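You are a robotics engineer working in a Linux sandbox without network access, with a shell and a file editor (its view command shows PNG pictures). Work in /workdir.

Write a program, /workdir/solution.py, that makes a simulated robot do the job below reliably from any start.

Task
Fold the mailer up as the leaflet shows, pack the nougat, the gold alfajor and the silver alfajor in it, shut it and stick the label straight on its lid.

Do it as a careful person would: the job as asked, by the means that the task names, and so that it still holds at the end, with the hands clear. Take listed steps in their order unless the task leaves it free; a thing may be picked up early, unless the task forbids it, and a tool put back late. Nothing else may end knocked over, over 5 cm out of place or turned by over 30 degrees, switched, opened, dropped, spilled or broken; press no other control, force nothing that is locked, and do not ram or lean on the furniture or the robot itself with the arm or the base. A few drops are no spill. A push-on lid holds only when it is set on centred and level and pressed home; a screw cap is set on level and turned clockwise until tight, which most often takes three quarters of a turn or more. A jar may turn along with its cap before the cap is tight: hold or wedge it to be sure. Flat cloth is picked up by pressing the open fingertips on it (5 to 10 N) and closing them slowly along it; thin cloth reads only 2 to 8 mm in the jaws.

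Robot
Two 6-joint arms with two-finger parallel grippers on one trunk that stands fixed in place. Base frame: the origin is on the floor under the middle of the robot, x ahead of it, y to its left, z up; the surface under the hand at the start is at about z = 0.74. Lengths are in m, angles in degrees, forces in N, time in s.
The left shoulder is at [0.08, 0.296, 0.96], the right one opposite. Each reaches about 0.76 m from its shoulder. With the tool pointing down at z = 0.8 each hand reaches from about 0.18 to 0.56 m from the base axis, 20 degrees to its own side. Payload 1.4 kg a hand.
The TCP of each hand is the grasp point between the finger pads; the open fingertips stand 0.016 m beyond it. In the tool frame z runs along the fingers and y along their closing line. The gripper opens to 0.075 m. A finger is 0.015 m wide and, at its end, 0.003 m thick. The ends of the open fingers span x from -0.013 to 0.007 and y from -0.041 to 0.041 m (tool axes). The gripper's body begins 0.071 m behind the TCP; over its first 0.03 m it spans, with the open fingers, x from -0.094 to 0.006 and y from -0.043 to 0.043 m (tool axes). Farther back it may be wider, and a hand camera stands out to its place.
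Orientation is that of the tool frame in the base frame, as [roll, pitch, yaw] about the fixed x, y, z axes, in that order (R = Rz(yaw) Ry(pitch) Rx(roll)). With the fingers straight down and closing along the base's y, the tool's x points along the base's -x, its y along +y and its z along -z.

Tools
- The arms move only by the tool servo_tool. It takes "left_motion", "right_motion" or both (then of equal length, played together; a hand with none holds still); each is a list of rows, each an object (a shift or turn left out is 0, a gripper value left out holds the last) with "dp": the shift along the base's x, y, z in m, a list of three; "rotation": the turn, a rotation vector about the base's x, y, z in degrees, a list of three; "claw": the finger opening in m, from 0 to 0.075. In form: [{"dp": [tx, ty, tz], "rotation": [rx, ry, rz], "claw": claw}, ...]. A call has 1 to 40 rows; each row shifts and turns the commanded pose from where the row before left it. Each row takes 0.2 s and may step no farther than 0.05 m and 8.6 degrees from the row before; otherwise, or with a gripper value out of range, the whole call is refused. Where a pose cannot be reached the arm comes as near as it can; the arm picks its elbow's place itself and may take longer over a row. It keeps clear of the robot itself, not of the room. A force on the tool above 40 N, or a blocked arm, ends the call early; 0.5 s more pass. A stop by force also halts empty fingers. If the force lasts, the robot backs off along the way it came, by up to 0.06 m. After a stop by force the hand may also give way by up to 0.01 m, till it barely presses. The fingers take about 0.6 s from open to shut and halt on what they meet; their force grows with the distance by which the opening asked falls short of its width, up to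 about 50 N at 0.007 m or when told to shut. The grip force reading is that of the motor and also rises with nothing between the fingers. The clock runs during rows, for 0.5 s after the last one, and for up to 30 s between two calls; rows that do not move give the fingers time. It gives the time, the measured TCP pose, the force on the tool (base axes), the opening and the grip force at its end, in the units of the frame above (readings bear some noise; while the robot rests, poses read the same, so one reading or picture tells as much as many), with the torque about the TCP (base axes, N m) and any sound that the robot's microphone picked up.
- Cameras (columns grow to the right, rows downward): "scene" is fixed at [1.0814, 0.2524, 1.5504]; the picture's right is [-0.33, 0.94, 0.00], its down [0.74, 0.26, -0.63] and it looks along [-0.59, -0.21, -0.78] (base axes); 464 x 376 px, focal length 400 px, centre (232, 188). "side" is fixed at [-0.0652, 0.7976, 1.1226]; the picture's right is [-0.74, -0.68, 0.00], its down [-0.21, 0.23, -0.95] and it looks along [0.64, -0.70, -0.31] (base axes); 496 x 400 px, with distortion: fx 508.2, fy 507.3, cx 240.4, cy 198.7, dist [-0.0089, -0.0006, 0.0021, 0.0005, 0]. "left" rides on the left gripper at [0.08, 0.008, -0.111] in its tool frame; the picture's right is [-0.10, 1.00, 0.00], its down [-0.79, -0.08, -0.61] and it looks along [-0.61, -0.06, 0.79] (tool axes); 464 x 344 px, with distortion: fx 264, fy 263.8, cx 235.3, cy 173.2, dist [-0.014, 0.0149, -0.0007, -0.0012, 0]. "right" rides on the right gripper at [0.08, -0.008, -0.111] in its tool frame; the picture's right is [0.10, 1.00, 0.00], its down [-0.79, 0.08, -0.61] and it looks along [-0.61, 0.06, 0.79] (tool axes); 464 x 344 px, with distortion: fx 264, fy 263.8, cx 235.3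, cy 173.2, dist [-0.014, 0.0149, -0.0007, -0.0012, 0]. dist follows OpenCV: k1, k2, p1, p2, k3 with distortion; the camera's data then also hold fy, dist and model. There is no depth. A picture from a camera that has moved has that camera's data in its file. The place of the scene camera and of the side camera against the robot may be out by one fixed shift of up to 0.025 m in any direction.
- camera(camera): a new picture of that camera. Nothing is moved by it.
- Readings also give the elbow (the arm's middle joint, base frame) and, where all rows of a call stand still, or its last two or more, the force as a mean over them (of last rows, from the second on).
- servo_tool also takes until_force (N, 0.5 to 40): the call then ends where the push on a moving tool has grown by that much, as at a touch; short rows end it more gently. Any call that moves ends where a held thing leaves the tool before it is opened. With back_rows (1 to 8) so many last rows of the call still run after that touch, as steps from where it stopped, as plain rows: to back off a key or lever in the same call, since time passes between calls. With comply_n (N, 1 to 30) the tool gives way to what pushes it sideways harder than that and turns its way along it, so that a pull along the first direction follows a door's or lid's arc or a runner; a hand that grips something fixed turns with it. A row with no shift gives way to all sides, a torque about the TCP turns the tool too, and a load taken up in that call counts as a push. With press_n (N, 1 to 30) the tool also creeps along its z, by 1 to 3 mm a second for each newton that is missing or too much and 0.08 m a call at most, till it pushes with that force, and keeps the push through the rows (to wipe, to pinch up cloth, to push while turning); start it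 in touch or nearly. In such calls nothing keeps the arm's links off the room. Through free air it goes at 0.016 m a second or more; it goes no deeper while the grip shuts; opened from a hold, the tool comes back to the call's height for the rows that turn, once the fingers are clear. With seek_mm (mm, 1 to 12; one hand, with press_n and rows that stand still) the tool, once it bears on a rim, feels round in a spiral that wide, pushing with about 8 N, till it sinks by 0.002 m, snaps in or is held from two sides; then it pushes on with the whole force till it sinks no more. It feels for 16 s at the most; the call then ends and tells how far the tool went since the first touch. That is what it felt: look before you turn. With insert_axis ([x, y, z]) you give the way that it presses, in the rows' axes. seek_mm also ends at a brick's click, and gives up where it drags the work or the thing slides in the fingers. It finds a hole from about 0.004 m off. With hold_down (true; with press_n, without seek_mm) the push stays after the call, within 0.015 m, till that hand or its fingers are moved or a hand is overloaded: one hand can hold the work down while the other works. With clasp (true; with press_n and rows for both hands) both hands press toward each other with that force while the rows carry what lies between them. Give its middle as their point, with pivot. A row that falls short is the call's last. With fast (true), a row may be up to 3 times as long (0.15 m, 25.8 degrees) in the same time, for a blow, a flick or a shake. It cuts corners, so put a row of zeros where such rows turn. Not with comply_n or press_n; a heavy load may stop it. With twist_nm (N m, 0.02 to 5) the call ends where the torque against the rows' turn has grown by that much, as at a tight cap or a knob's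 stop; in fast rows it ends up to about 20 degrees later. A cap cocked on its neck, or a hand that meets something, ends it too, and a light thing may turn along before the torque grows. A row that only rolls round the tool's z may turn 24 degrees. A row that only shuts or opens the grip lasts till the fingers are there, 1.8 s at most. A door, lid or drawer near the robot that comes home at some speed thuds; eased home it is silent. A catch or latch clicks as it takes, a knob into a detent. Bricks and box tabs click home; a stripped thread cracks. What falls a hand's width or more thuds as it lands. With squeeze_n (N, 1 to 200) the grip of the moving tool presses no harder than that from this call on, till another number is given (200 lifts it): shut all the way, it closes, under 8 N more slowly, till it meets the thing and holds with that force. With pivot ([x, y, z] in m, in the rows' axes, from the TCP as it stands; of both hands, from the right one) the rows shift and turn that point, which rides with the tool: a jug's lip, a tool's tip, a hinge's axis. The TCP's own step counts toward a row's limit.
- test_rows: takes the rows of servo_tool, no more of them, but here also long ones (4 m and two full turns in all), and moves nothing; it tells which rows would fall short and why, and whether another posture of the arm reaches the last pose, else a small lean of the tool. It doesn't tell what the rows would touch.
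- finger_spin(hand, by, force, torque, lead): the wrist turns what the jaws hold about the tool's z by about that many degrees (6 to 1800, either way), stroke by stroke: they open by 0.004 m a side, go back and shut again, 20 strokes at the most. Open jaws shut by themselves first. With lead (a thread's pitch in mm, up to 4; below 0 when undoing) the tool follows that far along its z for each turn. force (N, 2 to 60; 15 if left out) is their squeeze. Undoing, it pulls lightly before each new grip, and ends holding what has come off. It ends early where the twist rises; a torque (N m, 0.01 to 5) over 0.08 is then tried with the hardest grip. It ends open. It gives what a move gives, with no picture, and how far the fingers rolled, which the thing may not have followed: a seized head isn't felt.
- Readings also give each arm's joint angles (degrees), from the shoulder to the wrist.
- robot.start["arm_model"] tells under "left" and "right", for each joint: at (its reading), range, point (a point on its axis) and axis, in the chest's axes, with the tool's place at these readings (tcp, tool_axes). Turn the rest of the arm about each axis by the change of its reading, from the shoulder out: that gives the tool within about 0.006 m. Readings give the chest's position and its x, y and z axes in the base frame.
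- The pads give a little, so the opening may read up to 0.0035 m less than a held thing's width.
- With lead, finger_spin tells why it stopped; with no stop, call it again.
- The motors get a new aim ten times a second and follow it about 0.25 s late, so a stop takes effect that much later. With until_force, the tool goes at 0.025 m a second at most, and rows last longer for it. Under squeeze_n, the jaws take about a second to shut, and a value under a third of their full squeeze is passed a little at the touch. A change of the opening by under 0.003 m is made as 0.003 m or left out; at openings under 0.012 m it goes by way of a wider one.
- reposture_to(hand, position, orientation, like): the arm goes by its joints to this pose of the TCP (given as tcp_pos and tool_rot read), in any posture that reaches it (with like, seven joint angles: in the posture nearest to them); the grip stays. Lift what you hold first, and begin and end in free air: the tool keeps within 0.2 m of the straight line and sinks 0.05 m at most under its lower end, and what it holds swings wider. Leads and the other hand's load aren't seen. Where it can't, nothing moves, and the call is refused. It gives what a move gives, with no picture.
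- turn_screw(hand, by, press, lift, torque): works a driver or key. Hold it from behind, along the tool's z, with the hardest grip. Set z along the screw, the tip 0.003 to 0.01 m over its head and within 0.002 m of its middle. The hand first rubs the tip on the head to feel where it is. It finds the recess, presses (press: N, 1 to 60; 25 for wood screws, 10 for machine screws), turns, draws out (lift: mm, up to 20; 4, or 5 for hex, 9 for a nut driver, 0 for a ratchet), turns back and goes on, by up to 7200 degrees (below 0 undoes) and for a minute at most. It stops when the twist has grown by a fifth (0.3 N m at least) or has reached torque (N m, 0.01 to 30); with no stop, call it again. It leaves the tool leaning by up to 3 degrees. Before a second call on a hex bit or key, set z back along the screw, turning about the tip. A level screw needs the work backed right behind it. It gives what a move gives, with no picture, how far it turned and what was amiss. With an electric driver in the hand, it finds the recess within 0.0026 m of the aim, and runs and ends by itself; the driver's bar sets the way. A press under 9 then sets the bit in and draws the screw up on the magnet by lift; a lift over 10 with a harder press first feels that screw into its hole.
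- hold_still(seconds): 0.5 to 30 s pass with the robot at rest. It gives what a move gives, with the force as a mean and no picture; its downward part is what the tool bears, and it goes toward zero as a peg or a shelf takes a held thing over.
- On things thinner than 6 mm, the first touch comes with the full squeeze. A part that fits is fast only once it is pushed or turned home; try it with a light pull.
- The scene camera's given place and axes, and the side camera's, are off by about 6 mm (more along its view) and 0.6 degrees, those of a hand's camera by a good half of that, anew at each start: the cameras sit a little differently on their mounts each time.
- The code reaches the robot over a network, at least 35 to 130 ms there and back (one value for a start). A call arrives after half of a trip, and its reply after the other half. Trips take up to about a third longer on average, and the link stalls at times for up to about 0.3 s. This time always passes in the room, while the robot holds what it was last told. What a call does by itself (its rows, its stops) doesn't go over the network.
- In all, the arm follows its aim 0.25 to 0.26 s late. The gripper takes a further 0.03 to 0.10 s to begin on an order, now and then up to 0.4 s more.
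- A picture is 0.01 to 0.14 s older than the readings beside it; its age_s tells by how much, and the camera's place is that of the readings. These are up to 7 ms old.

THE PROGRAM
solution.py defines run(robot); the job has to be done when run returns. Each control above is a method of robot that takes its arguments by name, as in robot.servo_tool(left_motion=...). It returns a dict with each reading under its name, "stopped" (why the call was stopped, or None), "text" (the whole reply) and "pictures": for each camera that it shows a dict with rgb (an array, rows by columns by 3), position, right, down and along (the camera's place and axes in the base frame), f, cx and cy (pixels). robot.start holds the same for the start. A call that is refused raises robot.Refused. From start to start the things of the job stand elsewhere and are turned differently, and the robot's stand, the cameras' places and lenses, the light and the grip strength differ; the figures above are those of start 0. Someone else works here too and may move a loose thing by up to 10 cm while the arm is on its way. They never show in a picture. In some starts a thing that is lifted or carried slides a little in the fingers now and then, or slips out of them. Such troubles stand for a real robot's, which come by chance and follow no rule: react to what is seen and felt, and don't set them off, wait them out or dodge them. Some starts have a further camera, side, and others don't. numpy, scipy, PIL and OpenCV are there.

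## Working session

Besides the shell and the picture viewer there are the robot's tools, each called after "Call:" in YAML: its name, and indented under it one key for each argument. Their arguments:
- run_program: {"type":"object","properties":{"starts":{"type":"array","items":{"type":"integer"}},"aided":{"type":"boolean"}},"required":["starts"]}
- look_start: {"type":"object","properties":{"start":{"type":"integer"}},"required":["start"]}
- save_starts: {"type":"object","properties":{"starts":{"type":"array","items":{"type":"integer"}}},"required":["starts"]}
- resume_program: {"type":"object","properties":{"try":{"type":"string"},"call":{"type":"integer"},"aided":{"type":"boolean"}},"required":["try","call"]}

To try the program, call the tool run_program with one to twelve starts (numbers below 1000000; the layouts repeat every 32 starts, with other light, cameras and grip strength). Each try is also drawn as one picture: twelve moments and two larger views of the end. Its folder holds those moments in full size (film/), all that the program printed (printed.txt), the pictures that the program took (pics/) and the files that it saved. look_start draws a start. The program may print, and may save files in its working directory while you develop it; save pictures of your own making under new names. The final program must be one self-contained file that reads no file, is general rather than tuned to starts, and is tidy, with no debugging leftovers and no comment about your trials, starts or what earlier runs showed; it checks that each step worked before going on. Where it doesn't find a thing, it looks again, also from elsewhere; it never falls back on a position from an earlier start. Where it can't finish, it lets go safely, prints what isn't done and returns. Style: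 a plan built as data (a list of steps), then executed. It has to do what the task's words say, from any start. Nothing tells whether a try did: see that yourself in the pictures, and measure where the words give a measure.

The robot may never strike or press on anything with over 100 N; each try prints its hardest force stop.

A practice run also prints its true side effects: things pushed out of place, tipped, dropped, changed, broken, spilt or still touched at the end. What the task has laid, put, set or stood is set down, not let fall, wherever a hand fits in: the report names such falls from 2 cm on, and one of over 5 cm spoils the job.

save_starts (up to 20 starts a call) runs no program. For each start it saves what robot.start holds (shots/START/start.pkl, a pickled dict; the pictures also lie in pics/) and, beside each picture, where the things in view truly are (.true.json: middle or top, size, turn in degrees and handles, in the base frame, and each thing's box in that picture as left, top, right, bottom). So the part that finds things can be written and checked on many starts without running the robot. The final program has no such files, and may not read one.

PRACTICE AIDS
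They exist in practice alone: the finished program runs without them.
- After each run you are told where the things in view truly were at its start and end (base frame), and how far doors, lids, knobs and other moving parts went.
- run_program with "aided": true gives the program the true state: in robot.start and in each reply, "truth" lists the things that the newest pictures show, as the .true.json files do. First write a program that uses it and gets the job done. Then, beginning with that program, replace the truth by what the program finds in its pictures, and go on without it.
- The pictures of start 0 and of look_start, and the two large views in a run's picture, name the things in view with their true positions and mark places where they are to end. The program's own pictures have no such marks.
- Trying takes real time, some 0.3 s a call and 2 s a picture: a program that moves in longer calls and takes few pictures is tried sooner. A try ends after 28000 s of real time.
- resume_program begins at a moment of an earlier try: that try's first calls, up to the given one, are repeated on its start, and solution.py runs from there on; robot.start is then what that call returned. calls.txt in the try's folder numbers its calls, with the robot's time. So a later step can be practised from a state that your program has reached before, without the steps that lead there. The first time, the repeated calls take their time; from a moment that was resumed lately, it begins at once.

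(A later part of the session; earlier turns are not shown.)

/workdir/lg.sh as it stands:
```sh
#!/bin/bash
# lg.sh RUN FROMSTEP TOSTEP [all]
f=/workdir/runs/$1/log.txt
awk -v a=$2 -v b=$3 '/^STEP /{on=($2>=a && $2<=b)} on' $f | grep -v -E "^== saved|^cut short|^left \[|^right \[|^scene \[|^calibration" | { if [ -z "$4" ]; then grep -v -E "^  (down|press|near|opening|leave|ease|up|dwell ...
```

View /workdir/v/a.png

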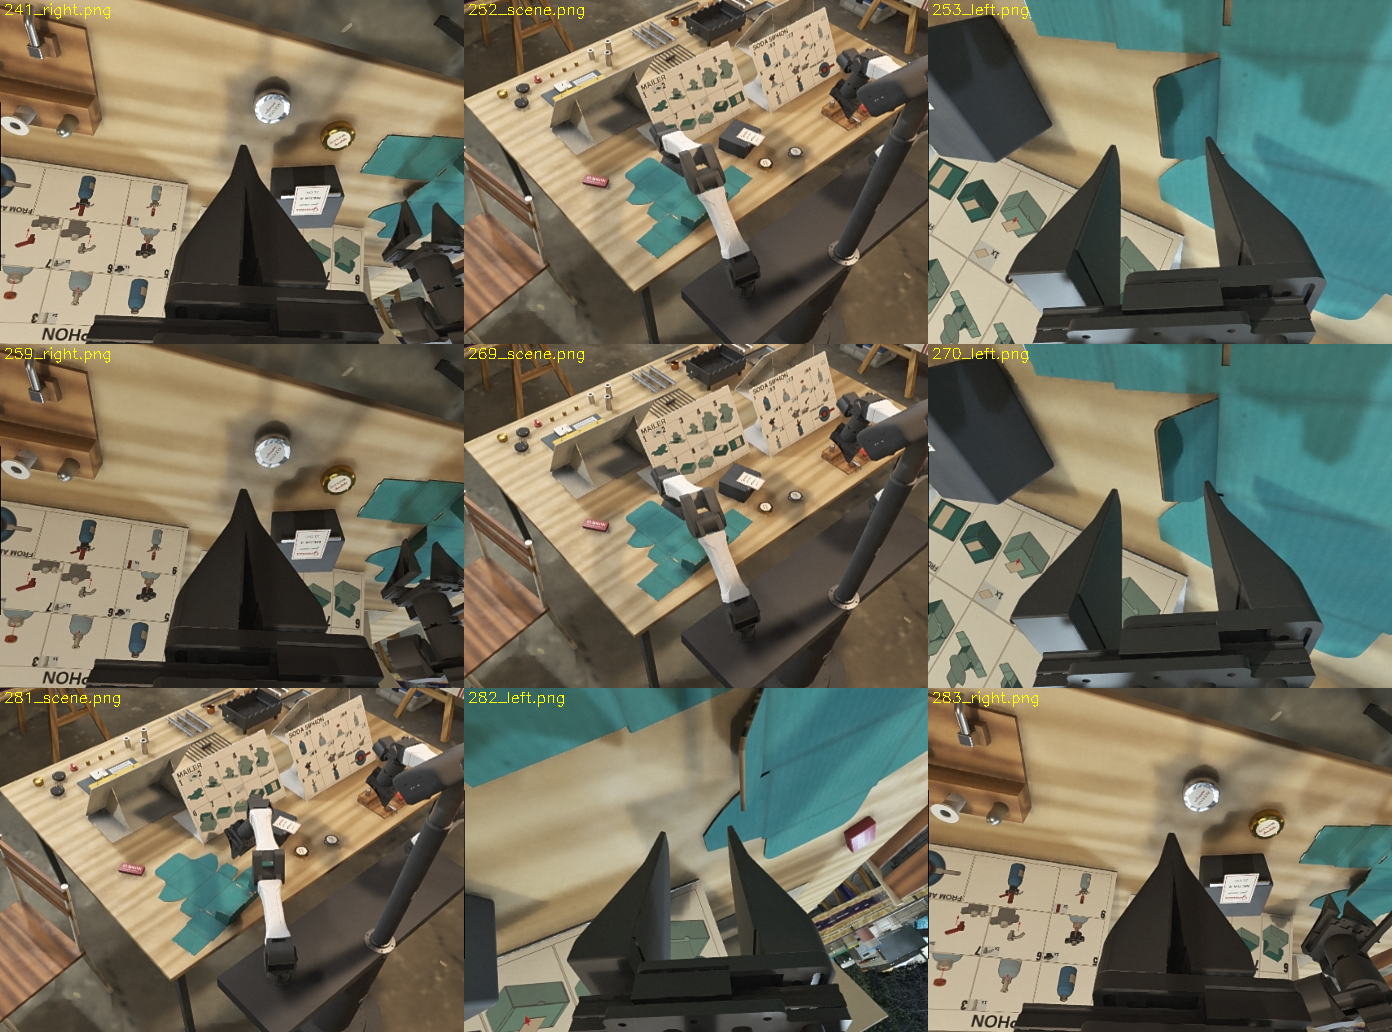

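```bash
cd /workdir && grep -A14 "PLAN Pry right back ear" runs/075_start205/log.txt | sed -n 44,62p | cut -c1-220; sed -n 1,200p devhead.py | grep -n "def \|^[A-Z_]* = "
```

```text
  roll    l off[-3 2 0] F[ 2.2 -2.1 -12.8] f82 Rbe62 Rfe82 M[0.412, 0.167, 0.742] 7
  opening 0.0442
  leave   l off[ 1 1 -1] F[-0.1 0.1 -0.1] f82 Rbe33 Rfe82 M[0.412, 0.167, 0.742] 7
  look [(265, 286), (93, 118), (172, 189)] err 2.1 -2.2 -0.4 f 83/82 Lfe 83/? Rfe 77/82 Rbe 33/33
PLAN Pry right back ear ['left', -1, 56] cost 0.00 worst 0.00 1 side=0.426 along=0.0847 pitch=2.46 end pitch=1.63 call 209
   [210 test_rows] every row is in reach
  look [(261, 302), (117, 149), (157, 176)] err 4.5 -4.0 -0.2 f 83/82 Lfe 83/? Rfe 77/82 Rbe 33/33
  near    l off[ 2 -1 1] F[-0.3 0.2 -0.4] f82 Rbe33 Rfe82 M[0.412, 0.167, 0.742] 7
  press   l off[-5 1 0] F[ 0.6 -0.8 -13.4] f82 Rbe31 Rfe82 M[0.411, 0.167, 0.742] 7
  opening 0.0277 0.04971866525620789
  roll    l off[-6 2 -5] F[ 1.8 -1.1 -12.1] f82 Rbe110 Rfe82 M[0.414, 0.16, 0.742] 7
  opening 0.0286
  leave   l off[0 1 0] F[ 0.2 -0.2 -0.3] f82 Rbe63 Rfe82 M[0.414, 0.16, 0.742] 7
  look [(273, 286), (70, 123), (192, 207)] err 1.5 -0.6 -0.6 f 83/82 Lfe 83/? Rfe 77/82 Rbe 37/63
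PLAN Pry right back ear ['left', -1, 56] cost 0.01 worst 0.00 1 side=-0.437 along=0.0847 pitch=3.82 end pitch=2.6 call 226
   [227 test_rows] every row is in reach
  look [(283, 300), (2, 145), (157, 193)] err 1.3 -0.7 -0.5 f 83/82 Lfe 83/? Rfe 77/82 Rbe 37/63
  near    l off[-3 3 -4] F[ 0.9 -0.5 1.9] f82 Rbe63 Rfe82 M[0.414, 0.16, 0.742] 7
  press   l off[-1 -3 0] F[ 0.6 -0.7 -12.2] f82 Rbe57 Rfe82 M[0.415, 0.158, 0.742] 7
7:def trace(*a):
11:    def __init__(self, robot, n=0):
14:    def note(self, rep):
17:    def __getattr__(self, k):
19:        def f(**kw):
26:def save(obj, tag):
33:        def reducer_override(self, o):
38:        def persistent_id(self, o):
42:DEVCLASSES = ('Rig', 'Hand', 'Chain', 'Mailer', 'View', 'Job', 'Thing', 'Fit')
44:    def __init__(self, name): self.name = name
46:    def blank(self): c = globals()[self.name]; return c.__new__(c)
47:def load_state(path):
49:        def persistent_load(self, name): return _Ref(name)
51:def load(robot, path):
55:def short(n):
58:def angles(rig):
61:def tip_at(point, axes, at=(0, 0, 0.0146)):
65:def true_pose(m): return pose([*m['centre'][:2],0.7415],rot(EZ,m['yaw']+90))
66:def report(job,fit):
74:def show_plan(job,action,plans,cost,worst,p,way):
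79:def true_fixtures(job,T):
86:def tie_truth(job):
89:def show_find(job,name,score,top):
93:def culprits(placed,around):
100:def show_move(job,phases,paths):
102:def start_number():
104:def all_truth(robot):
112:def shots(job):
```

```bash
cd /workdir && cat > /tmp/prys.py <<'EOF'
import sys,re,glob,math
short={'front':'f','right back ear':'Rbe','left back ear':'Lbe'}
rows=[]
for d in sys.argv[1:]:
  for f in sorted(glob.glob(f'/workdir/runs/{d}*/log.txt')):
    cur=None
    for line in open(f):
        m=re.match(r"PLAN Pry ([a-z ]+?) \['(\w+)', (-?\d+), (\d+)\]",line)
        if m: cur=dict(run=f.split('/')[3][-3:],p=short[m[1]],roll=int(m[4]),looks=[],op=[]); rows.append(cur); continue
        if line.startswith(('PLAN','STEP')): cur=None
        if not cur: continue
        p=cur['p']
        if line.startswith('  look'):
            m=re.search(r'\b'+p+r' (-?\d+)/(-?\d+|\?)',line); cur['looks'].append((m[1],m[2]) if m else ('0','0'))
        elif line.startswith('  opening'): cur['op']+=[float(x) for x in line.split()[1:]]
        elif line.startswith('  roll'):
            m=re.search(r'\b'+p+r'(-?\d+)',line); cur['peak']=m[1] if m else '0/90'
for r in rows:
    if len(r['op'])==3 and len(r['looks'])>=2:
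        L=0.0727 if r['p']=='f' else 0.0488
        b=max(float(r['looks'][0][0]),0); reach=L*math.cos(math.radians(b)); o=r['op'][1]; spare=min(max(o-reach,.0045),.007); d=o-reach-spare
        rel=math.degrees(math.acos(min(1,(r['op'][2]-d*math.cos(math.radians(r['roll'])))/L)))
        print(r['run'],r['p'],'begin',*r['looks'][0],'roll',r['roll'],'open %.4f shut %.4f end %.4f empty %.4f'%(o,r['op'][0],r['op'][2],o-.021),'| rel %.0f pred %.0f'%(rel,rel+r['roll']),'peak',r.get('peak'),'after',*r['looks'][-1])
EOF
python3 /tmp/prys.py 075 | sort -k2,2 -k4,4n | awk '$4>10'
```

```text
203 Lbe begin 12 10 roll 46 open 0.0567 shut 0.0498 end 0.0410 empty 0.0357 | rel 36 pred 82 peak 63 after 36 34
203 Lbe begin 12 10 roll 56 open 0.0568 shut 0.0472 end 0.0461 empty 0.0358 | rel 23 pred 79 peak 63 after 35 33
202 Lbe begin 27 28 roll 56 open 0.0523 shut 0.0481 end 0.0375 empty 0.0313 | rel 42 pred 98 peak 0/90 after 52 52
194 Lbe begin 29 29 roll 56 open 0.0518 shut 0.0307 end 0.0297 empty 0.0308 | rel 54 pred 110 peak 107 after 64 61
193 Lbe begin 30 29 roll 56 open 0.0512 shut 0.0441 end 0.0304 empty 0.0302 | rel 53 pred 109 peak 106 after 63 60
197 Lbe begin 30 29 roll 56 open 0.0514 shut 0.0291 end 0.0303 empty 0.0304 | rel 53 pred 109 peak 105 after 62 60
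198 Lbe begin 30 29 roll 56 open 0.0512 shut 0.0296 end 0.0289 empty 0.0302 | rel 55 pred 111 peak 107 after 65 61
203 Lbe begin 30 28 roll 56 open 0.0511 shut 0.0291 end 0.0297 empty 0.0301 | rel 54 pred 110 peak 1 after 11 10
205 Lbe begin 30 29 roll 56 open 0.0512 shut 0.0440 end 0.0398 empty 0.0302 | rel 38 pred 94 peak 0/90 after 50 50
215 Lbe begin 30 29 roll 56 open 0.0511 shut 0.0462 end 0.0423 empty 0.0301 | rel 32 pred 88 peak 74 after 42 40
222 Lbe begin 30 28 roll 56 open 0.0512 shut 0.0434 end 0.0290 empty 0.0302 | rel 55 pred 111 peak 107 after 65 61
192 Lbe begin 31 29 roll 56 open 0.0510 shut 0.0436 end 0.0372 empty 0.0300 | rel 42 pred 98 peak 94 after 55 53
201 Lbe begin 31 29 roll 56 open 0.0507 shut 0.0460 end 0.0429 empty 0.0297 | rel 31 pred 87 peak 70 after 41 38
203 Lbe begin 36 33 roll 56 open 0.0485 shut 0.0291 end 0.0269 empty 0.0275 | rel 58 pred 114 peak 0/90 after 13 10
222 Rbe begin 20 19 roll 56 open 0.0547 shut 0.0451 end 0.0399 empty 0.0337 | rel 37 pred 93 peak 80 after 43 45
197 Rbe begin 24 29 roll 56 open 0.0534 shut 0.0309 end 0.0325 empty 0.0324 | rel 50 pred 106 peak 103 after 60 58
194 Rbe begin 29 28 roll 56 open 0.0515 shut 0.0435 end 0.0400 empty 0.0305 | rel 37 pred 93 peak 87 after 49 49
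198 Rbe begin 29 29 roll 56 open 0.0516 shut 0.0303 end 0.0296 empty 0.0306 | rel 54 pred 110 peak 107 after 61 61
201 Rbe begin 29 29 roll 56 open 0.0517 shut 0.0414 end 0.0379 empty 0.0307 | rel 41 pred 97 peak 0/90 after 50 51
202 Rbe begin 29 31 roll 56 open 0.0516 shut 0.0418 end 0.0383 empty 0.0306 | rel 40 pred 96 peak 0/90 after 50 51
215 Rbe begin 29 29 roll 56 open 0.0518 shut 0.0416 end 0.0385 empty 0.0308 | rel 40 pred 96 peak 0/90 after 49 51
203 Rbe begin 30 29 roll 56 open 0.0512 shut 0.0291 end 0.0297 empty 0.0302 | rel 54 pred 110 peak 108 after 59 61
205 Rbe begin 33 33 roll 56 open 0.0497 shut 0.0277 end 0.0286 empty 0.0287 | rel 56 pred 112 peak 110 after 37 63
192 Rbe begin 34 32 roll 56 open 0.0495 shut 0.0424 end 0.0392 empty 0.0285 | rel 39 pred 95 peak 0/90 after 49 51
193 Rbe begin 37 35 roll 56 open 0.0482 shut 0.0256 end 0.0273 empty 0.0272 | rel 58 pred 114 peak 110 after 64 63
205 Rbe begin 37 63 roll 56 open 0.0479 shut 0.0266 end 0.0258 empty 0.0269 | rel 60 pred 116 peak 113 after 37 66
203 f begin 11 11 roll 48 open 0.0750 shut 0.0704 end 0.0651 empty 0.0540 | rel 25 pred 73 peak 64 after 34 34
222 f begin 18 17 roll 48 open 0.0750 shut 0.0679 end 0.0602 empty 0.0540 | rel 34 pred 82 peak 77 after 43 42
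197 f begin 23 22 roll 48 open 0.0750 shut 0.0665 end 0.0528 empty 0.0540 | rel 44 pred 92 peak 70 after 38 37
198 f begin 23 22 roll 48 open 0.0750 shut 0.0667 end 0.0627 empty 0.0540 | rel 32 pred 80 peak 55 after 30 29
193 f begin 24 24 roll 48 open 0.0750 shut 0.0668 end 0.0531 empty 0.0540 | rel 44 pred 92 peak 0/90 after 49 49
205 f begin 24 24 roll 48 open 0.0750 shut 0.0675 end 0.0538 empty 0.0540 | rel 43 pred 91 peak 87 after 48 47
192 f begin 25 25 roll 48 open 0.0747 shut 0.0660 end 0.0530 empty 0.0537 | rel 45 pred 93 peak 0/90 after 49 49
195 f begin 25 24 roll 48 open 0.0745 shut 0.0668 end 0.0538 empty 0.0535 | rel 43 pred 91 peak 0/90 after 49 49
201 f begin 27 26 roll 48 open 0.0738 shut 0.0650 end 0.0531 empty 0.0528 | rel 45 pred 93 peak 0/90 after 50 49
198 f begin 29 29 roll 48 open 0.0724 shut 0.0534 end 0.0513 empty 0.0514 | rel 46 pred 94 peak 0/90 after 47 48
194 f begin 33 30 roll 48 open 0.0700 shut 0.0490 end 0.0480 empty 0.0490 | rel 50 pred 98 peak 93 after 54 52
203 f begin 33 34 roll 48 open 0.0695 shut 0.0473 end 0.0489 empty 0.0485 | rel 49 pred 97 peak 94 after 52 53
215 f begin 33 33 roll 48 open 0.0695 shut 0.0605 end 0.0479 empty 0.0485 | rel 50 pred 98 peak 77 after 43 42
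202 f begin 35 33 roll 48 open 0.0684 shut 0.0597 end 0.0459 empty 0.0474 | rel 52 pred 100 peak 96 after 56 54
197 f begin 37 37 roll 48 open 0.0668 shut 0.0441 end 0.0459 empty 0.0458 | rel 52 pred 100 peak 97 after 55 54
```

```bash
cd /workdir; for x in "192 244" "202 19" "203 236" "203 253" "215 265" "195 108"; do set -- $x; echo "### $1"; sed -n "$(($2-4)),$(($2+4))p" runs/075_start$1/log.txt | grep -v -E "test_rows|^cut short" | sed -E 's/ (f|Lfe|Rfe|Lbe|Rbe)8[0-5]//g' | cut -c1-190; done
```

```text
### 192
  close shut r off[ -5 -2 -13] F[-1.1 -0.8 3.1] Lo10 Ri121 Rt58 M[0.365, 0.2, 0.742] 6
  sq 0.0084 26 r off[ -5 -2 -13] F[-1.1 -0.9 3.3] Lo10 Ri121 Rt58 M[0.365, 0.2, 0.742] 6
  close shut r off[ -5 -2 -13] F[-1.1 -1.  3.3] Lo10 Ri121 Rt58 M[0.365, 0.2, 0.742] 6
  sq 0.0088 7 r off[ -5 -2 -13] F[-1.2 -1.  3.4] Lo10 Ri120 Rt60 M[0.365, 0.2, 0.742] 6
   [348 servo_tool] stopped in row 8 (right hand): the force on the tool passed its limit at 40 N (the readings are from after the stop); the commanded pose is now the measured one
   [353 hold_still] heard: click, click
  press 4 [-6.9 -3.7 27.4] r off[-7 -7 -8] F[ 3.4 -0.5 -19.9] Lbe87 Lo10 Ri100 Rt80 M[0.365, 0.199, 0.741] 7
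  home    r off[-6 -6 -9] F[ 3.2 -0.4 -19.5] Lbe86 Lo10 Ri94 Rt86 M[0.365, 0.2, 0.741] 7
### 202
slide 18.5 1.0 [ 0.38  0.13 -4.  ]
PLAN Slide  ['left'] cost 0.00 worst 0.00 1 heading=-16.7 pitch=12.8 u=0.0196 call 44
  look [(301, 317), (145, 156), (226, 250)] err -0.2 -1.3 0.2
   [50 servo_tool] stopped in row 6 (left hand): the force on the tool passed its limit at 40 N (the readings are from after the stop); the commanded pose is now the measured one
  down    l off[-1 0 0] F[-1.1 -0.9 5.3]  M[0.446, 0.039, 0.741] -18
  press   l off[-1 1 0] F[-0.1 0. -6.1]  M[0.446, 0.039, 0.741] -18
  drag    l off[-4 3 -2] F[-2.8 1.4 -5.4]  M[0.385, 0.114, 0.741] -9
### 203
  around  l off[-11  2 -7] F[ 1.3 -0.1 1.1] Lbe34 Llidw0 Rbe78 M[0.422, 0.079, 0.742] 3
  shut    l off[-3 -1 5] F[ 1.9 -1.2 -3.2] Lbe69 Llidw0 Rbe78 M[0.429, 0.079, 0.742] 2
  opening 0.002
  fold    l off[ 35 -27 26] F[ -2.9  3. -15.2] b2 f79 Lbe147 Llidw0 Rbe78 M[0.432, 0.096, 0.742] -1
   [377 hold_still] stopped (left hand): the force on the tool passed its limit at 40 N (the readings are from after the stop); the commanded pose is now the measured one
  dwell   l off[13 -7 3] F[ -4.6  3.5 -16.6] b2 f77 Lbe148 Llidw0 Rbe78 Rlidw1 M[0.433, 0.096, 0.741] -1
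  ease    l off[25 3 40] F[ 4.2 -10.2 -19. ] b1 f76 Lbe87 Llidw0 Rbe78 M[0.464, 0.091, 0.758] 5
  leave   l off[34 -3 47] F[ 2.9 -9.7 -16.1] f76 Llidw0 Rbe78 M[0.465, 0.091, 0.742] 4
  look [(366, 397), (110, 131), (298, 328)] err 0.9 -1.4 0.4 f 80/76 Lfe 85/82 Lbe 86/81 Rfe 84/? Rbe 80/78
### 203
PLAN Carry left back ear ['left', -1, 0] cost 2.74 worst 0.84 2 u=0.0941 v=0.11 aim=-88.3 call 392
  look [(298, 314), (0, 139), (80, 135)] err 0.6 -0.0 0.1 f 77/? Lfe 85/82 Lbe 87/81 Rfe 83/? Rbe 80/78
   [398 servo_tool] left hand out of reach, approached as far as the arm can: row 1 (row 1: the arm can't take that pose from this posture; short by 0.022 m and 4.0 degrees)
   [398 servo_tool] stopped in row 2 (left hand): the force on the tool passed its limit at 40 N (the readings are from after the stop); the commanded pose is now the measured one
  around  l off[ 9 -3 13] F[-1.5 1.  2.3] Llidw0 Rbe78 M[0.465, 0.091, 0.742] 4
  shut    l off[-2 -2 -1] F[0. 0.2 0.5] Lbe86 Llidw0 M[0.465, 0.094, 0.742] 4
  opening 0.0021
### 215
  sq 0.0157 6 l off[-11  5 -16] F[-5.7 0.4 9.3] Li94 Lt77 M[0.431, 0.169, 0.744] 2
  close shut l off[-10  7 -16] F[-6.2 -0.3 10.1] Li111 Lt69 M[0.431, 0.169, 0.743] 2
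  sq 0.0091 6 l off[-11  7 -16] F[-5.8 -0.3 9.8] Li111 Lt69 M[0.431, 0.169, 0.743] 2
   [369 servo_tool] heard: click, click
   [369 servo_tool] stopped in row 8 (left hand): the force on the tool passed its limit at 40 N (the readings are from after the stop); the commanded pose is now the measured one
  press 5 [-9.8  4.6 32.9] l off[-14  8 -9] F[ 8.4 -0.6 -24.7]  M[0.432, 0.168, 0.741] 1
  home    l off[-14  7 -9] F[ 8.1 -0.6 -24.2]  M[0.432, 0.167, 0.741] 1
  leave   l off[-1 0 -1] F[ 0.1 -0.  0.4]  M[0.433, 0.166, 0.742] 0
### 195
  key start ['left'] [(1.31, 2), (0.0, 0), (0.0, 0)] []
  look [(243, 337), (0, 144), (175, 218)] err 1.2 -1.5 0.8 f 83/83 Lfe 81/83 Rfe 80/82
   [158 servo_tool] stopped in row 6 (left hand): the force on the tool passed its limit at 40 N (the readings are from after the stop); the commanded pose is now the measured one
  near    l off[ 3 -3 8] F[-1.4 0.  3.6] M[0.433, 0.073, 0.742] -10
  press   l off[-8 2 6] F[ 1.7 -2.1 -15.5] M[0.433, 0.071, 0.742] -10
  opening 0.0357 0.0578
```

```bash
cd /workdir && cat src/j_shut.py; ./lg.sh 075_start215 46 48 all | grep -v test_rows | sed -E 's/ (Lfe|Rfe|Lbe|Rbe|Lt|Rt|Li|Ri|Lo|Ro) ?[0-9]+(\/[0-9?]+)?//g' | cut -c1-170 | head -48
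```

```text
# ---------------------------------------------------------------- shutting the lid

LONG_DWELL = 14.0


class Flap(Action):
    """Creases the tuck flap in a pinch from the side. The lid leans back meanwhile, which leaves the wrist more of a turn."""

    tries, PEAK, OPENING = 3, {"lid": -11.0, "flap": 98.0}, 0.026

    def done(self, job):
        return job.mailer["flap"] > 45

    def ways(self, job):
        return [(job.other(job.kept[0]), flip) for flip in (1, -1)]

    def ranges(self, job, hand, flip):
        return {"u": (0.272, 0.28, 0.284), "v": (-0.045, 0.045), "aim": (110, 250)}

    def script(self, job, p, hand, flip):
        mailer = job.mailer
        peak, rest = mailer.folded(self.PEAK), mailer.folded({"lid": 0, "flap": set_after(self.PEAK["flap"])})

        def grip(shape, claw=0.0):
            return Stop(pinching(shape, "flap", p["u"], p["v"], p["aim"], flip), claw, touch=("flap",))

        around, loose = grip(mailer, self.OPENING), grip(rest, self.OPENING)
        return [Moment("start", mailer, {hand: around.back(0.04)}), Moment("around", mailer, {hand: around}), Moment("shut", mailer, {hand: grip(mailer)}),
                *(Moment("fold", shape, {hand: grip(shape)}) for shape in shapes_between(mailer, peak, 28)),
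                *(Moment("ease", shape, {hand: grip(shape)}) for shape in shapes_between(peak, rest, 28)),
                Moment("leave", rest, {hand: loose}), Moment("leave", rest, {hand: loose.back(0.04)})]

    def run(self, job, script, hand, flip):
        rig = job.rig
        job.play(script, "around", 0.06)
        job.play(script, "shut", 0.02)
        rig.grip(hand, 0.0)
        trace("  opening", hand.opening)  #dev
        if 0.001 < hand.opening < 0.005:
            job.play(script, "fold", 0.08)
            rig.wait(LONG_DWELL)
            show_move(job, "dwell", [hand])  #dev
            job.play(script, "ease", 0.1)
            rig.grip(hand, self.OPENING)
            job.play(script, "leave", 0.08)
            job.mailer = script[-1].mailer
        else:
            rig.move({hand: [stop_of(script, "around", hand), script[0].stops[hand]]}, 0.08)
        job.look({"flap": range(0, 90, 10), "lid": range(-10, 40, 8)}, shift=0.01, turn=3, reach=24)


WINGS = tuple(side + " wing" for side in SIDES)


class Wings(Action):
    """Each hand pinches a wing. Together they break the lid's crease, and then each in turn creases its wing while the other gives it room."""

    tries, OPENING = 3, 0.024
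    # Phase, lid, left wing, right wing.
    COURSE = [("lid", 25, 0, 0), ("left", 6, 40, 25), ("left", 6, 80, 40), ("left", 6, 110, 40), ("right", 6, 78, 70), ("right", 6, 50, 108), ("ease", 6, 58, 60)]

    def done(self, job):
        return min(job.mailer[wing] for wing in WINGS) > 35

    def ranges(self, job):
        return {side + " " + name: span for side in SIDES for name, span in {"u": (0.185, 0.19, 0.196), "aim": (100, 150)}.items()}

    def script(self, job, p):
        mailer = job.mailer

        def moment(phase, shape, claw=0.0, back=0.0, force=NO_FORCE):
            return Moment(phase, shape, {job.rig.hands[side]: Stop(pinching(shape, side + " wing", p[side + " u"], s * 0.115, -s * p[side + " aim"], -s), claw,
                                                                   touch=(side + " wing", side + " wing root")).back(back).but(force=force) for side, s in SIDES.items()})

        course = [moment(phase, mailer.folded({"lid": lid, **dict(zip(WINGS, wings))}), force=-EZ * (phase != "ease")) for phase, lid, *wings in self.COURSE]
        return [moment("start", mailer, self.OPENING, 0.04), moment("around", mailer, self.OPENING), moment("shut", mailer), *course,
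                moment("leave", course[-1].mailer, self.OPENING), moment("leave", course[-1].mailer, self.OPENING, 0.04)]

    def run(self, job, script):
        rig, hands = job.rig, list(job.rig.hands.values())
        job.play(script, "around", 0.06)
        job.play(script, "shut", 0.02)
        rig.wait(0.6)
        trace("  opening", [hand.opening for hand in hands])  #dev
        if all(0.001 < hand.opening < 0.005 for hand in hands):
            for phase, dwell in (("lid", 1.0), ("left", LONG_DWELL), ("right", LONG_DWELL)):
                job.play(script, phase, 0.08)
                rig.wait(dwell)
            job.play(script, "ease", 0.1)
            job.play(script, "leave", 0.05)
            job.mailer = script[-1].mailer
        else:
            rig.move({hand: [stop_of(script, "around", hand), script[0].stops[hand]] for hand in hands}, 0.08)
        job.look({"lid": range(0, 16, 5), **dict.fromkeys(WINGS, range(0, 75, 8))}, shift=0.01, turn=3, reach=24)


class Enter(Action):
    """From either side, a fingertip presses the wing in while the other finger gets behind the lid.
    If the box has stayed in its place, the hands then lower the lid till the wings are well inside the walls."""

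    tries, PEAK, LID = 1, 106.0, 54.0

    def done(self, job):
        return job.mailer["lid"] > 22

    def ranges(self, job):
        return {side + " aim": (95, 115, 138) for side in SIDES}

    def script(self, job, p):
        mailer = job.mailer

        def moment(phase, lid, wing, force, off=0.0, behind=0.008):
            shape, stops = mailer.folded({"lid": lid, **{name: max(wing, mailer[name]) for name in WINGS}}), {}
            for side, s in SIDES.items():
                angle, reach = math.radians(shape[side + " wing"]), np.interp(lid, (30, self.LID), (0.04, 0.032)) + 0.007 * (wing < 88)
                v = 0.0723 + reach * math.cos(angle) + CARD / 2 * math.sin(angle) + off
                fore, rear = reach * math.sin(angle), -CARD / 2 - behind
                tool = pinching(shape, "lid", 0.196, s * v, -s * p[side + " aim"], -s) @ pose((-0.007, -s * (fore + rear) / 2, 0))
                push = force * (-s * mailer.frame[:3, 1] + lid / 90 * shape.poses()[INDEX["lid"], :3, 2])
                stops[job.rig.hands[side]] = Stop(tool, fore - rear, push, ("lid", side + " wing", side + " wing root"))
            return Moment(phase, shape, stops)

        lid = mailer["lid"]
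        return [moment("start", lid, 0, 0, 0.04), moment("near", lid, 0, 0, 0.01), moment("fold", lid, 0, 0),
                moment("fold", lid, 85, 1.0), moment("fold", lid, self.PEAK, 1.6),
                *(moment("lower", angle, self.PEAK, 1.6, 0, 0) for angle in np.linspace(lid, self.LID, 5)),
                moment("leave", self.LID, 90, 0, 0.012, 0.004), moment("leave", self.LID, 90, 0, 0.04, 0.004)]

    def run(self, job, script):
        before = job.mailer
        job.play(script, "near", 0.06)
        job.play(script, "fold", 0.04)
        job.mailer = before.folded(dict.fromkeys(WINGS, self.PEAK))
        job.look(shift=0.015, turn=4, reach=32)
        if np.linalg.norm(gap(before.frame, job.mailer.frame)[:3]) > 0.018:
            job.rig.move(script[0].stops, 0.06)
            job.mailer = Mailer(job.mailer.frame, before.angles)
        else:
            job.play(script, "lower", 0.06)
            job.rig.wait(LONG_DWELL)
            show_move(job, "dwell", job.rig.hands.values())  #dev
            job.play(script, "leave", 0.06)
            job.mailer = job.mailer.folded({"lid": set_after(self.LID), **dict.fromkeys(WINGS, 88)})
        job.look({"lid": range(0, 50, 6)}, shift=0.01, turn=3, reach=24)
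        if not self.done(job):
            job.mailer = job.mailer.folded({name: before[name] for name in WINGS})
            job.look(dict.fromkeys(WINGS, range(40, 90, 8)))


class Tuck(Action):
    """One hand bears down on a side wall with one finger and rolls over it, so that its other finger sets the lid's angle.
    A finger of the other hand sweeps the flap's edge inward and dips in behind the front wall as a shoehorn."""

    tries, OPENING, SPAN, PRESS = 3, 0.04, 0.072, 12.0
    # Phase, lid, flap and the push on the lid; the shoehorn's place before and above the front wall's top, its tilt and its push.
    COURSE = [("hold", 51, 45, 1.2, 0.062, 0.030, -3, 0.0), ("sweep", 51, 45, 1.2, 0.045, 0.030, -3, 0.0), ("sweep", 49, 66, 1.8, 0.035, 0.020, 0, 2.4),
              ("sweep", 45, 85, 2.0, 0.020, 0.012, 2, 3.4), ("sweep", 42, 100, 2.0, 0.005, 0.008, 4, 3.7), ("sweep", 42, 117, 2.0, -0.015, 0.008, 8, 3.9),
              ("dip", 46, 114, 2.5, -0.015, -0.014, 14, 2.6), ("enter", 58, 112, 4.5, -0.014, -0.013, 24, 2.4), ("enter", 68, 112, 4.5, -0.014, -0.011, 28, 2.2),
              ("out", 68, 104, 4.5, -0.006, 0.004, 28, 0.0), ("out", 68, 100, 4.5, 0.025, 0.035, 28, 0.0)]

    def done(self, job):
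        return job.mailer["lid"] > 85

    def ways(self, job):
        return [(hand, job.other(hand)) for hand in job.rig.hands.values()]

    def ranges(self, job, guide, holder):
        return {"v": sorted(holder.side * v for v in (0.0, 0.03, 0.032)), "lean": (0, 10, 35), "pitch": (2, 5, 25), "heading": (0, 28)}

    def script(self, job, p, guide, holder):
        mailer, side = job.mailer, holder.side
        frame = mailer.frame[:3, :3]
        foot, slant = vec(0.007, side * (self.SPAN / 2 + 0.0015), TIP), np.sin(np.radians(p["heading"]))
        ahead = 0.036 - 0.05 * slant
        horn = np.stack(np.broadcast_arrays(np.clip(p["lean"] * 0.002, -0.007, 0.007), guide.side * (self.OPENING / 2 + 0.003), TIP), -1)

        def hold(lid, push=0.0, press=self.PRESS):
            slope = 1 / math.tan(math.radians(lid))
            rise = (ahead * slope + CARD / 2 * (math.hypot(1, slope) - 1)) / (self.SPAN + 0.003)
            roll = np.minimum(np.degrees(np.arctan(slant * slope) + np.arcsin(np.minimum(rise / np.hypot(1, slant * slope), 1))), 53)
            point = apply(mailer.frame, vec(HALF_DEPTH, side * 0.078, HEIGHT + CARD / 2) - scaled(ahead, EX))
            tool = tool_at(point, frame @ rot(EZ, -side * p["heading"]) @ rot(EX, -side * roll) @ facing(0, p["pitch"]), foot)
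            force = push * frame @ rot(EY, -lid) @ -EX - press * EZ
            return Stop(tool, self.SPAN, force, ("all",), foot * (1, 1 - 2 * push / (push + press + 1e-9), 1))

        def lead(out, up, tilt, push):
            point = apply(mailer.frame, np.stack(np.broadcast_arrays(-HALF_DEPTH - out, p["v"], HEIGHT + up), -1))
            tool = tool_at(point, frame @ rot(EY, -tilt) @ facing(-90 * guide.side, p["lean"]), horn)
            return Stop(tool, self.OPENING, push * frame @ rot(EY, 9 - tilt) @ EX, ("lid", "flap", "front"))

        course = [Moment(phase, mailer.folded({"lid": lid, "flap": flap}), {guide: lead(*rest), holder: hold(lid, push)}) for phase, lid, flap, push, *rest in self.COURSE]
        light, shut = hold(mailer["lid"] - 3, 0, 0), mailer.folded({"lid": 90, "flap": 90})
        return [Moment("start", mailer, {guide: course[0].stops[guide].but(-frame[:, 0] * 0.01), holder: light.but(EZ * 0.035)}),
                Moment("near", mailer, {holder: light.but(EZ * 0.006)}), Moment("hold", mailer, {holder: light}), Moment("hold", mailer, {holder: hold(mailer["lid"] - 3)}),
                *course, Moment("shut", shut.folded({"lid": 80}), {holder: hold(80, 5, 8)}), Moment("shut", shut, {holder: hold(90, 9, 5)}),
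                Moment("leave", shut, {holder: hold(90, 0, 0)}), Moment("leave", shut, {holder: hold(90, 0, 0).but(EZ * 0.06)})]

    def run(self, job, script, guide, holder):
        rig = job.rig
        job.play(script, "near", 0.06)
        rig.settle([holder], 0.001, 3)
        job.play(script, "hold", 0.04)
        job.play(script, "sweep", 0.03)
        for further in (0, 0.006, 0.012):
            inward = job.mailer.frame[:3, 0] * further
            rig.move({guide: stop_of(script, "sweep", guide).but(inward)}, 0.03)
            rig.settle([guide], 0.002, 2)
            show_move(job, "settled", [guide, holder])  #dev
            rig.move({guide: stop_of(script, "dip", guide).but(inward)}, 0.02)
            show_move(job, "dipped", [guide, holder])  #dev
            if guide.tool()[2, 3] < guide.goal[2, 3] + 0.011:
                break
        job.play(script, "enter", 0.04)
        job.play(script, "out", 0.05)
        job.mailer = job.mailer.folded({"lid": 68, "flap": 100})
        job.look({"lid": range(40, 80, 8), "flap": range(40, 110, 10)}, shift=0.01, turn=3)
        if job.mailer["flap"] > 85 and job.mailer["lid"] > 58:
            job.play(script, "shut", 0.04)
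            rig.wait(LONG_DWELL)
            show_move(job, "dwell", [holder])  #dev
            job.play(script, "leave", 0.06)
            job.mailer = job.mailer.folded({"lid": 90, "flap": 90})
        else:
            rig.move({holder: [holder.held().but(force=NO_FORCE), script[0].stops[holder]]}, 0.08)
        job.look({"lid": range(30, 90, 8), "flap": range(40, 100, 10)}, shift=0.01, turn=3, reach=24)
STEP 46 Move
shift 0.7 0.5 [ 0.45  0.01 -4.  ]
STEP 47 Enter
PLAN Enter  [] worst 1.14 1 left aim=110 right aim=106 call 520
  key leave ['left', 'right'] [(0.0, 0), (0.0, 0), (0.0, 0), (0.0, 0), (0.0, 0), (1.14, 56), (0.0, 0)] ['r:label feeder']
 L err -1.0 -2.2 0.2 lid 6/6 flap 45/? Llidw 53/55 Rlidw 63/63
  near    l off[-1 0 1] F[ 0.4 -0.1 0.1] r off[-3 0 -1] F[ 0.6 0.4 -0.1] Llidw55 lid6 Rlidw63 flap45 M[0.468, -0.001] -1
  fold    l off[-3 -4 4] F[ 0.6 -0.9 -0. ] r off[-3 3 0] F[0.5 1. 0.1] Llidw110 lid5 Rlidw106 flap45 M[0.469, -0.002] 0
 L err -1.4 -2.4 -0.2 lid 4/5 flap 46/45 Llidw 108/110 Rlidw 106/106
  lower   l off[-4 -4 3] F[ 0.5 -1.1 -1. ] r off[-3 3 1] F[ 0.  1. -0.6] Llidw117 lid54 Rlidw112 M[0.469, -0.001] 0
  dwell   l off[-4 -4 2] F[-0.2 -0.5 -0.9] r off[-3 3 0] F[-0.5 0.6 -0.7] Llidw117 lid54 Rlidw112 M[0.469, -0.001] 0
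  leave   l off[-1 -2 1] F[-0.5 1.2 1. ] r off[ 0 1 -1] F[-0.5 -0.8 0.3] Llidw88 Rlidw88 M[0.469, 0.001] 0
 L err -0.5 -1.6 0.1 lid 34/? flap 46/? Llidw 87/88 Rlidw 87/88
STEP 48 Tuck
PLAN Tuck  ['left', 'right'] worst 0.77 2 v=-0.017 lean=31.7 pitch=12.6 heading=28 call 538
 L err -0.2 -0.4 0.4 lid 35/35 flap 47/46 Llidw 87/88 Rlidw 87/88
  near    r off[-4 0 -5] F[ 0.6 -0.1 -1.1] Llidw88 lid35 Rlidw89 flap46 M[0.469, 0.001] 0
  hold    r off[-4 -1 -3] F[ -0.6  0.9 -11.3] l off[-2 1 1] F[ 0.4 -0.4 -0.2] Llidw88 lid50 Rlidw88 flap46 M[0.468, 0.003] 1
  sweep   l off[14 -3 7] F[ 2.1 0.3 -0.1] r off[ 1 -17 -50] F[-2.8 -0.4 -1.6] Llidw69 lid14 Rlidw66 flap154 M[0.436, 0.001] -9
  settled l off[-2 0 1] F[ 0.7 -0.4 -0.7] r off[ -1 -18 -50] F[-2.4 -0.3 -1.7] Llidw69 lid17 Rlidw66 flap143 M[0.435, 0.002] -10
  dipped  l off[13 -1 8] F[ 1.4 -0.4 -0.6] r off[ -2 -18 -50] F[-2.4 -0.2 -1.9] lid17 Rlidw66 flap153 M[0.434, 0.002] -10
  enter   l off[6 3 4] F[ 2.4 -1.5 -1. ] r off[-21 -23 -51] F[-2.1 0.5 -3. ] lid15 Rlidw66 flap158 M[0.413, 0.012] -17
  out     l off[-4 4 -3] F[ 1.5 -1.1 -1. ] r off[-23 -20 -51] F[-2.  0.3 -2.5] lid13 Rlidw66 flap112 M[0.409, 0.012] -15
  relocating [(24, 235), (10, 94), (4, 124)]
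 L err -1.2 -0.4 -0.6 lid 19/13 flap 102/112 Llidw 87/? Rlidw 86/66
 L err -0.3 -0.6 -0.9 lid 16/17 flap 102/107 Llidw 86/? Rlidw 86/66
PLAN Tuck  ['left', 'right'] worst 0.47 1 v=-0.0199 lean=28.4 pitch=2 heading=28 call 564
 L err -0.8 -0.1 -0.6 lid 17/18 flap 94/93 Llidw 86/68 Rlidw 87/66
  near    r off[ 1 1 -1] F[-0.3 -0.3 -0.3] Llidw68 lid18 Rlidw66 flap93 M[0.402, 0.011] -19
  hold    r off[ -3 -16 -35] F[-0.7 0.1 -2.2] l off[-3 0 2] F[ 0.6 -0.5 -0.7] lid18 Rlidw65 flap93 M[0.376, 0.025] -29
  sweep   l off[16 -6 11] F[ 2.2 0.3 -0.8] r off[ 1 -20 -45] F[-1.7 -0.4 -1.2] lid-3 Rlidw65 flap135 M[0.377, 0.025, 0.747] -29
  settled l off[-4 2 -1] F[ 1.2 -1. -2. ] r off[ -2 -20 -47] F[-1.4 -0.7 -1.2] lid6 Rlidw65 flap135 M[0.38, 0.024] -28
  dipped  l off[15 -2 13] F[ 2.1 -1.1 -2.8] r off[ -2 -21 -47] F[-1.4 -0.6 -1.2] lid3 Rlidw65 flap146 M[0.38, 0.024] -28
  settled l off[-4 0 1] F[ 1.5 -0.5 -2.6] r off[ -2 -21 -48] F[-1.5 -0.7 -1.2] lid-0 Rlidw65 flap136 M[0.38, 0.024] -28
  dipped  l off[14 -2 11] F[ 1.7 -0.8 -2.2] r off[ -2 -21 -48] F[-1.4 -0.7 -1.1] lid-5 Rlidw65 flap143 M[0.38, 0.024] -28
  settled l off[-3 1 -1] F[ 1.5 -1.2 -1.8] r off[ -1 -22 -49] F[-1.7 -0.5 -1.5] lid-6 Rlidw65 flap135 M[0.388, 0.025] -33
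  dipped  l off[15 -1 12] F[ 2. -1.3 -2.8] r off[ -1 -23 -49] F[-1.7 -0.4 -1.6] lid-9 Rlidw65 flap143 M[0.388, 0.025] -33
  enter   l off[7 2 9] F[ 4.8 -2.9 -4.9] r off[ -4 -21 -44] F[-1.7 0.3 -2.2] lid-3 Rlidw65 flap117 M[0.375, 0.038] -30
  out     l off[-3 0 2] F[ 2.7 -1.5 -3.8] r off[-10 -19 -41] F[-0.6 0.5 -1.9] lid3 Rlidw65 flap93 M[0.371, 0.039] -29
  relocating [(37, 240), (13, 84), (4, 119)]
 L err -0.6 -0.7 -0.6 lid 31/3 flap 105/93 Llidw 86/? Rlidw 87/65
 L err -1.1 -0.9 -0.5 lid 4/3 flap 111/93 Llidw 86/? Rlidw 87/65
PLAN Tuck  ['left', 'right'] worst 0.86 2 v=-0 lean=29.6 pitch=13.2 heading=28 call 598
 L err -1.0 -0.1 -0.6 lid 8/8 flap 109/94 Llidw 86/67 Rlidw 85/65
  near    r off[ 4 13 30] F[-0.5 0.7 -6. ] Llidw67 lid7 Rlidw65 flap96 M[0.377, 0.048] -29
  hold    r off[-11  4 -5] F[ 1.6 -1.9 -8.4] l off[-4 -1 2] F[ 0.5 -0.5 -2.1] lid18 Rlidw65 flap123 M[0.417, 0.053] -24
  sweep   l off[29 -1 15] F[ 1.1 -0.5 -1.6] r off[-16 -7 -7] F[ 0.7 -1.9 -8.7] lid18 Rlidw65 flap119 M[0.417, 0.051, 0.752] -24
  settled l off[-4 -1 0] F[ 0.8 -0.3 -1.6] r off[-16 -7 -7] F[ 0.6 -1.6 -9. ] lid18 Rlidw65 flap119 M[0.418, 0.05, 0.752] -24
```

```bash
cd /workdir && for f in runs/07[0-5]*/log.txt runs/06[5-9]*/log.txt; do if grep -q "PLAN Tuck" $f; then echo "## $f"; awk '/^PLAN Tuck/{n++} n==1' $f | grep -E "^PLAN Tuck|^  (hold|sweep|look)" | head -4 | sed -E 's/ (f|Lfe|Rfe|Lbe|Rbe|Llidw|Rlidw|b) ?[0-9]+(\/[0-9?]+)?//g; s/look \[[^]]*\]//; s/cost [0-9.]+//' | cut -c1-150; fi; done | head -80
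```

```text
## runs/073_start168/log.txt
PLAN Tuck  ['left', 'right']  worst 0.63 1 v=-0.0179 lean=28.9 pitch=4.59 heading=28 call 612
   err -1.6 -1.1 0.0 lid 33/33 flap 47/46
  hold    r off[ 3 -2 -3] F[ -1.  1.1 -11.6] l off[ 1 0 -1] F[-0.2 0.4 0.2] lid45 flap46 M[0.423, -0.001, 0.741] -4
  sweep   l off[ 2 2 -5] F[3.4 0.6 2.3] r off[ 4 -1 -4] F[ -1.  0.6 -11.8] lid34 flap120 M[0.423, -0.001, 0.742] -4
## runs/075_start193/log.txt
PLAN Tuck  ['left', 'right']  worst 0.63 1 v=-0.0145 lean=29.2 pitch=6.98 heading=28 call 607
   err 0.2 0.1 -0.7 lid 34/34 flap 47/46 Rt 85/82 Ri 91/97
  hold    r off[ 1 -1 -2] F[ -0.7  0.8 -11.7] l off[-1 1 -2] F[0. 0.4 0.7] lid46 Ri97 Rt82 flap46 M[0.43, 0.013, 0.741] 0
  sweep   l off[ 0 3 -6] F[3.2 0.5 2.7] r off[ 2 0 -3] F[ -0.9  0.3 -12.2] lid36 Ri97 Rt82 flap117 M[0.431, 0.013, 0.742] -1
## runs/075_start194/log.txt
PLAN Tuck  ['left', 'right']  worst 0.81 2 v=-0.0211 lean=32.5 pitch=5.15 heading=28 call 705
   err -1.1 0.9 -0.1 lid 36/36 flap 46/46 Rt 84/76 Ri 91/103
  hold    r off[-1 -2 -2] F[ -1.1  1.2 -11.6] l off[0 0 0] F[-0.1 -0.  0.1] lid49 Ri100 Rt80 flap46 M[0.422, 0.013, 0.741] -5
  sweep   l off[ 1 5 -6] F[3.4 0.3 2.5] r off[ 0 -1 -2] F[ -1.  0.8 -12.5] lid38 Ri100 Rt80 flap121 M[0.422, 0.014, 0.741] -5
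## runs/075_start197/log.txt
PLAN Tuck  ['right', 'left']  worst 0.97 2 v=0.0215 lean=35 pitch=9.8 heading=28 call 627
   err 0.1 -0.3 0.1 lid 34/34 flap 45/45 Rt 86/?
  hold    l off[0 0 0] F[ -1.7 -0.6 -12.9] r off[ 0 -1 0] F[ 0.1 0.4 -0.5] lid49 flap45 M[0.437, 0.019, 0.741] 0
  sweep   r off[-5 -3 -7] F[ 4.3 -0.7 1.3] l off[ 1 -1 -1] F[ -1.4  0.1 -13.6] lid37 flap114 M[0.437, 0.019, 0.741] 0
## runs/075_start202/log.txt
PLAN Tuck  ['left', 'right']  worst 0.85 2 v=-0.0179 lean=32.6 pitch=9.17 heading=28 call 706
   err -0.9 -1.0 -0.1 lid 33/33 flap 47/46 Rt 86/82 Ri 91/98
  hold    r off[-4 -2 -4] F[ -1.3  0.7 -11.1] l off[0 1 1] F[-0.3 -0.2 -0.8] lid50 Ri98 Rt82 flap46 M[0.421, 0.01, 0.741] -1
  sweep   l off[-8 4 -6] F[4.9 0.5 0.4] r off[-3 -1 -5] F[ -1.3  0.2 -12.2] lid38 Ri98 Rt82 flap111 M[0.422, 0.011, 0.741] -2
## runs/075_start215/log.txt
PLAN Tuck  ['left', 'right']  worst 0.77 2 v=-0.017 lean=31.7 pitch=12.6 heading=28 call 538
   err -0.2 -0.4 0.4 lid 35/35 flap 47/46 Rt 86/89
  hold    r off[-4 -1 -3] F[ -0.6  0.9 -11.3] l off[-2 1 1] F[ 0.4 -0.4 -0.2] lid50 flap46 M[0.468, 0.003, 0.741] 1
  sweep   l off[14 -3 7] F[ 2.1 0.3 -0.1] r off[ 1 -17 -50] F[-2.8 -0.4 -1.6] lid14 flap154 M[0.436, 0.001, 0.742] -9grep: runs/06[5-9]*/log.txt: No such file or directory
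```

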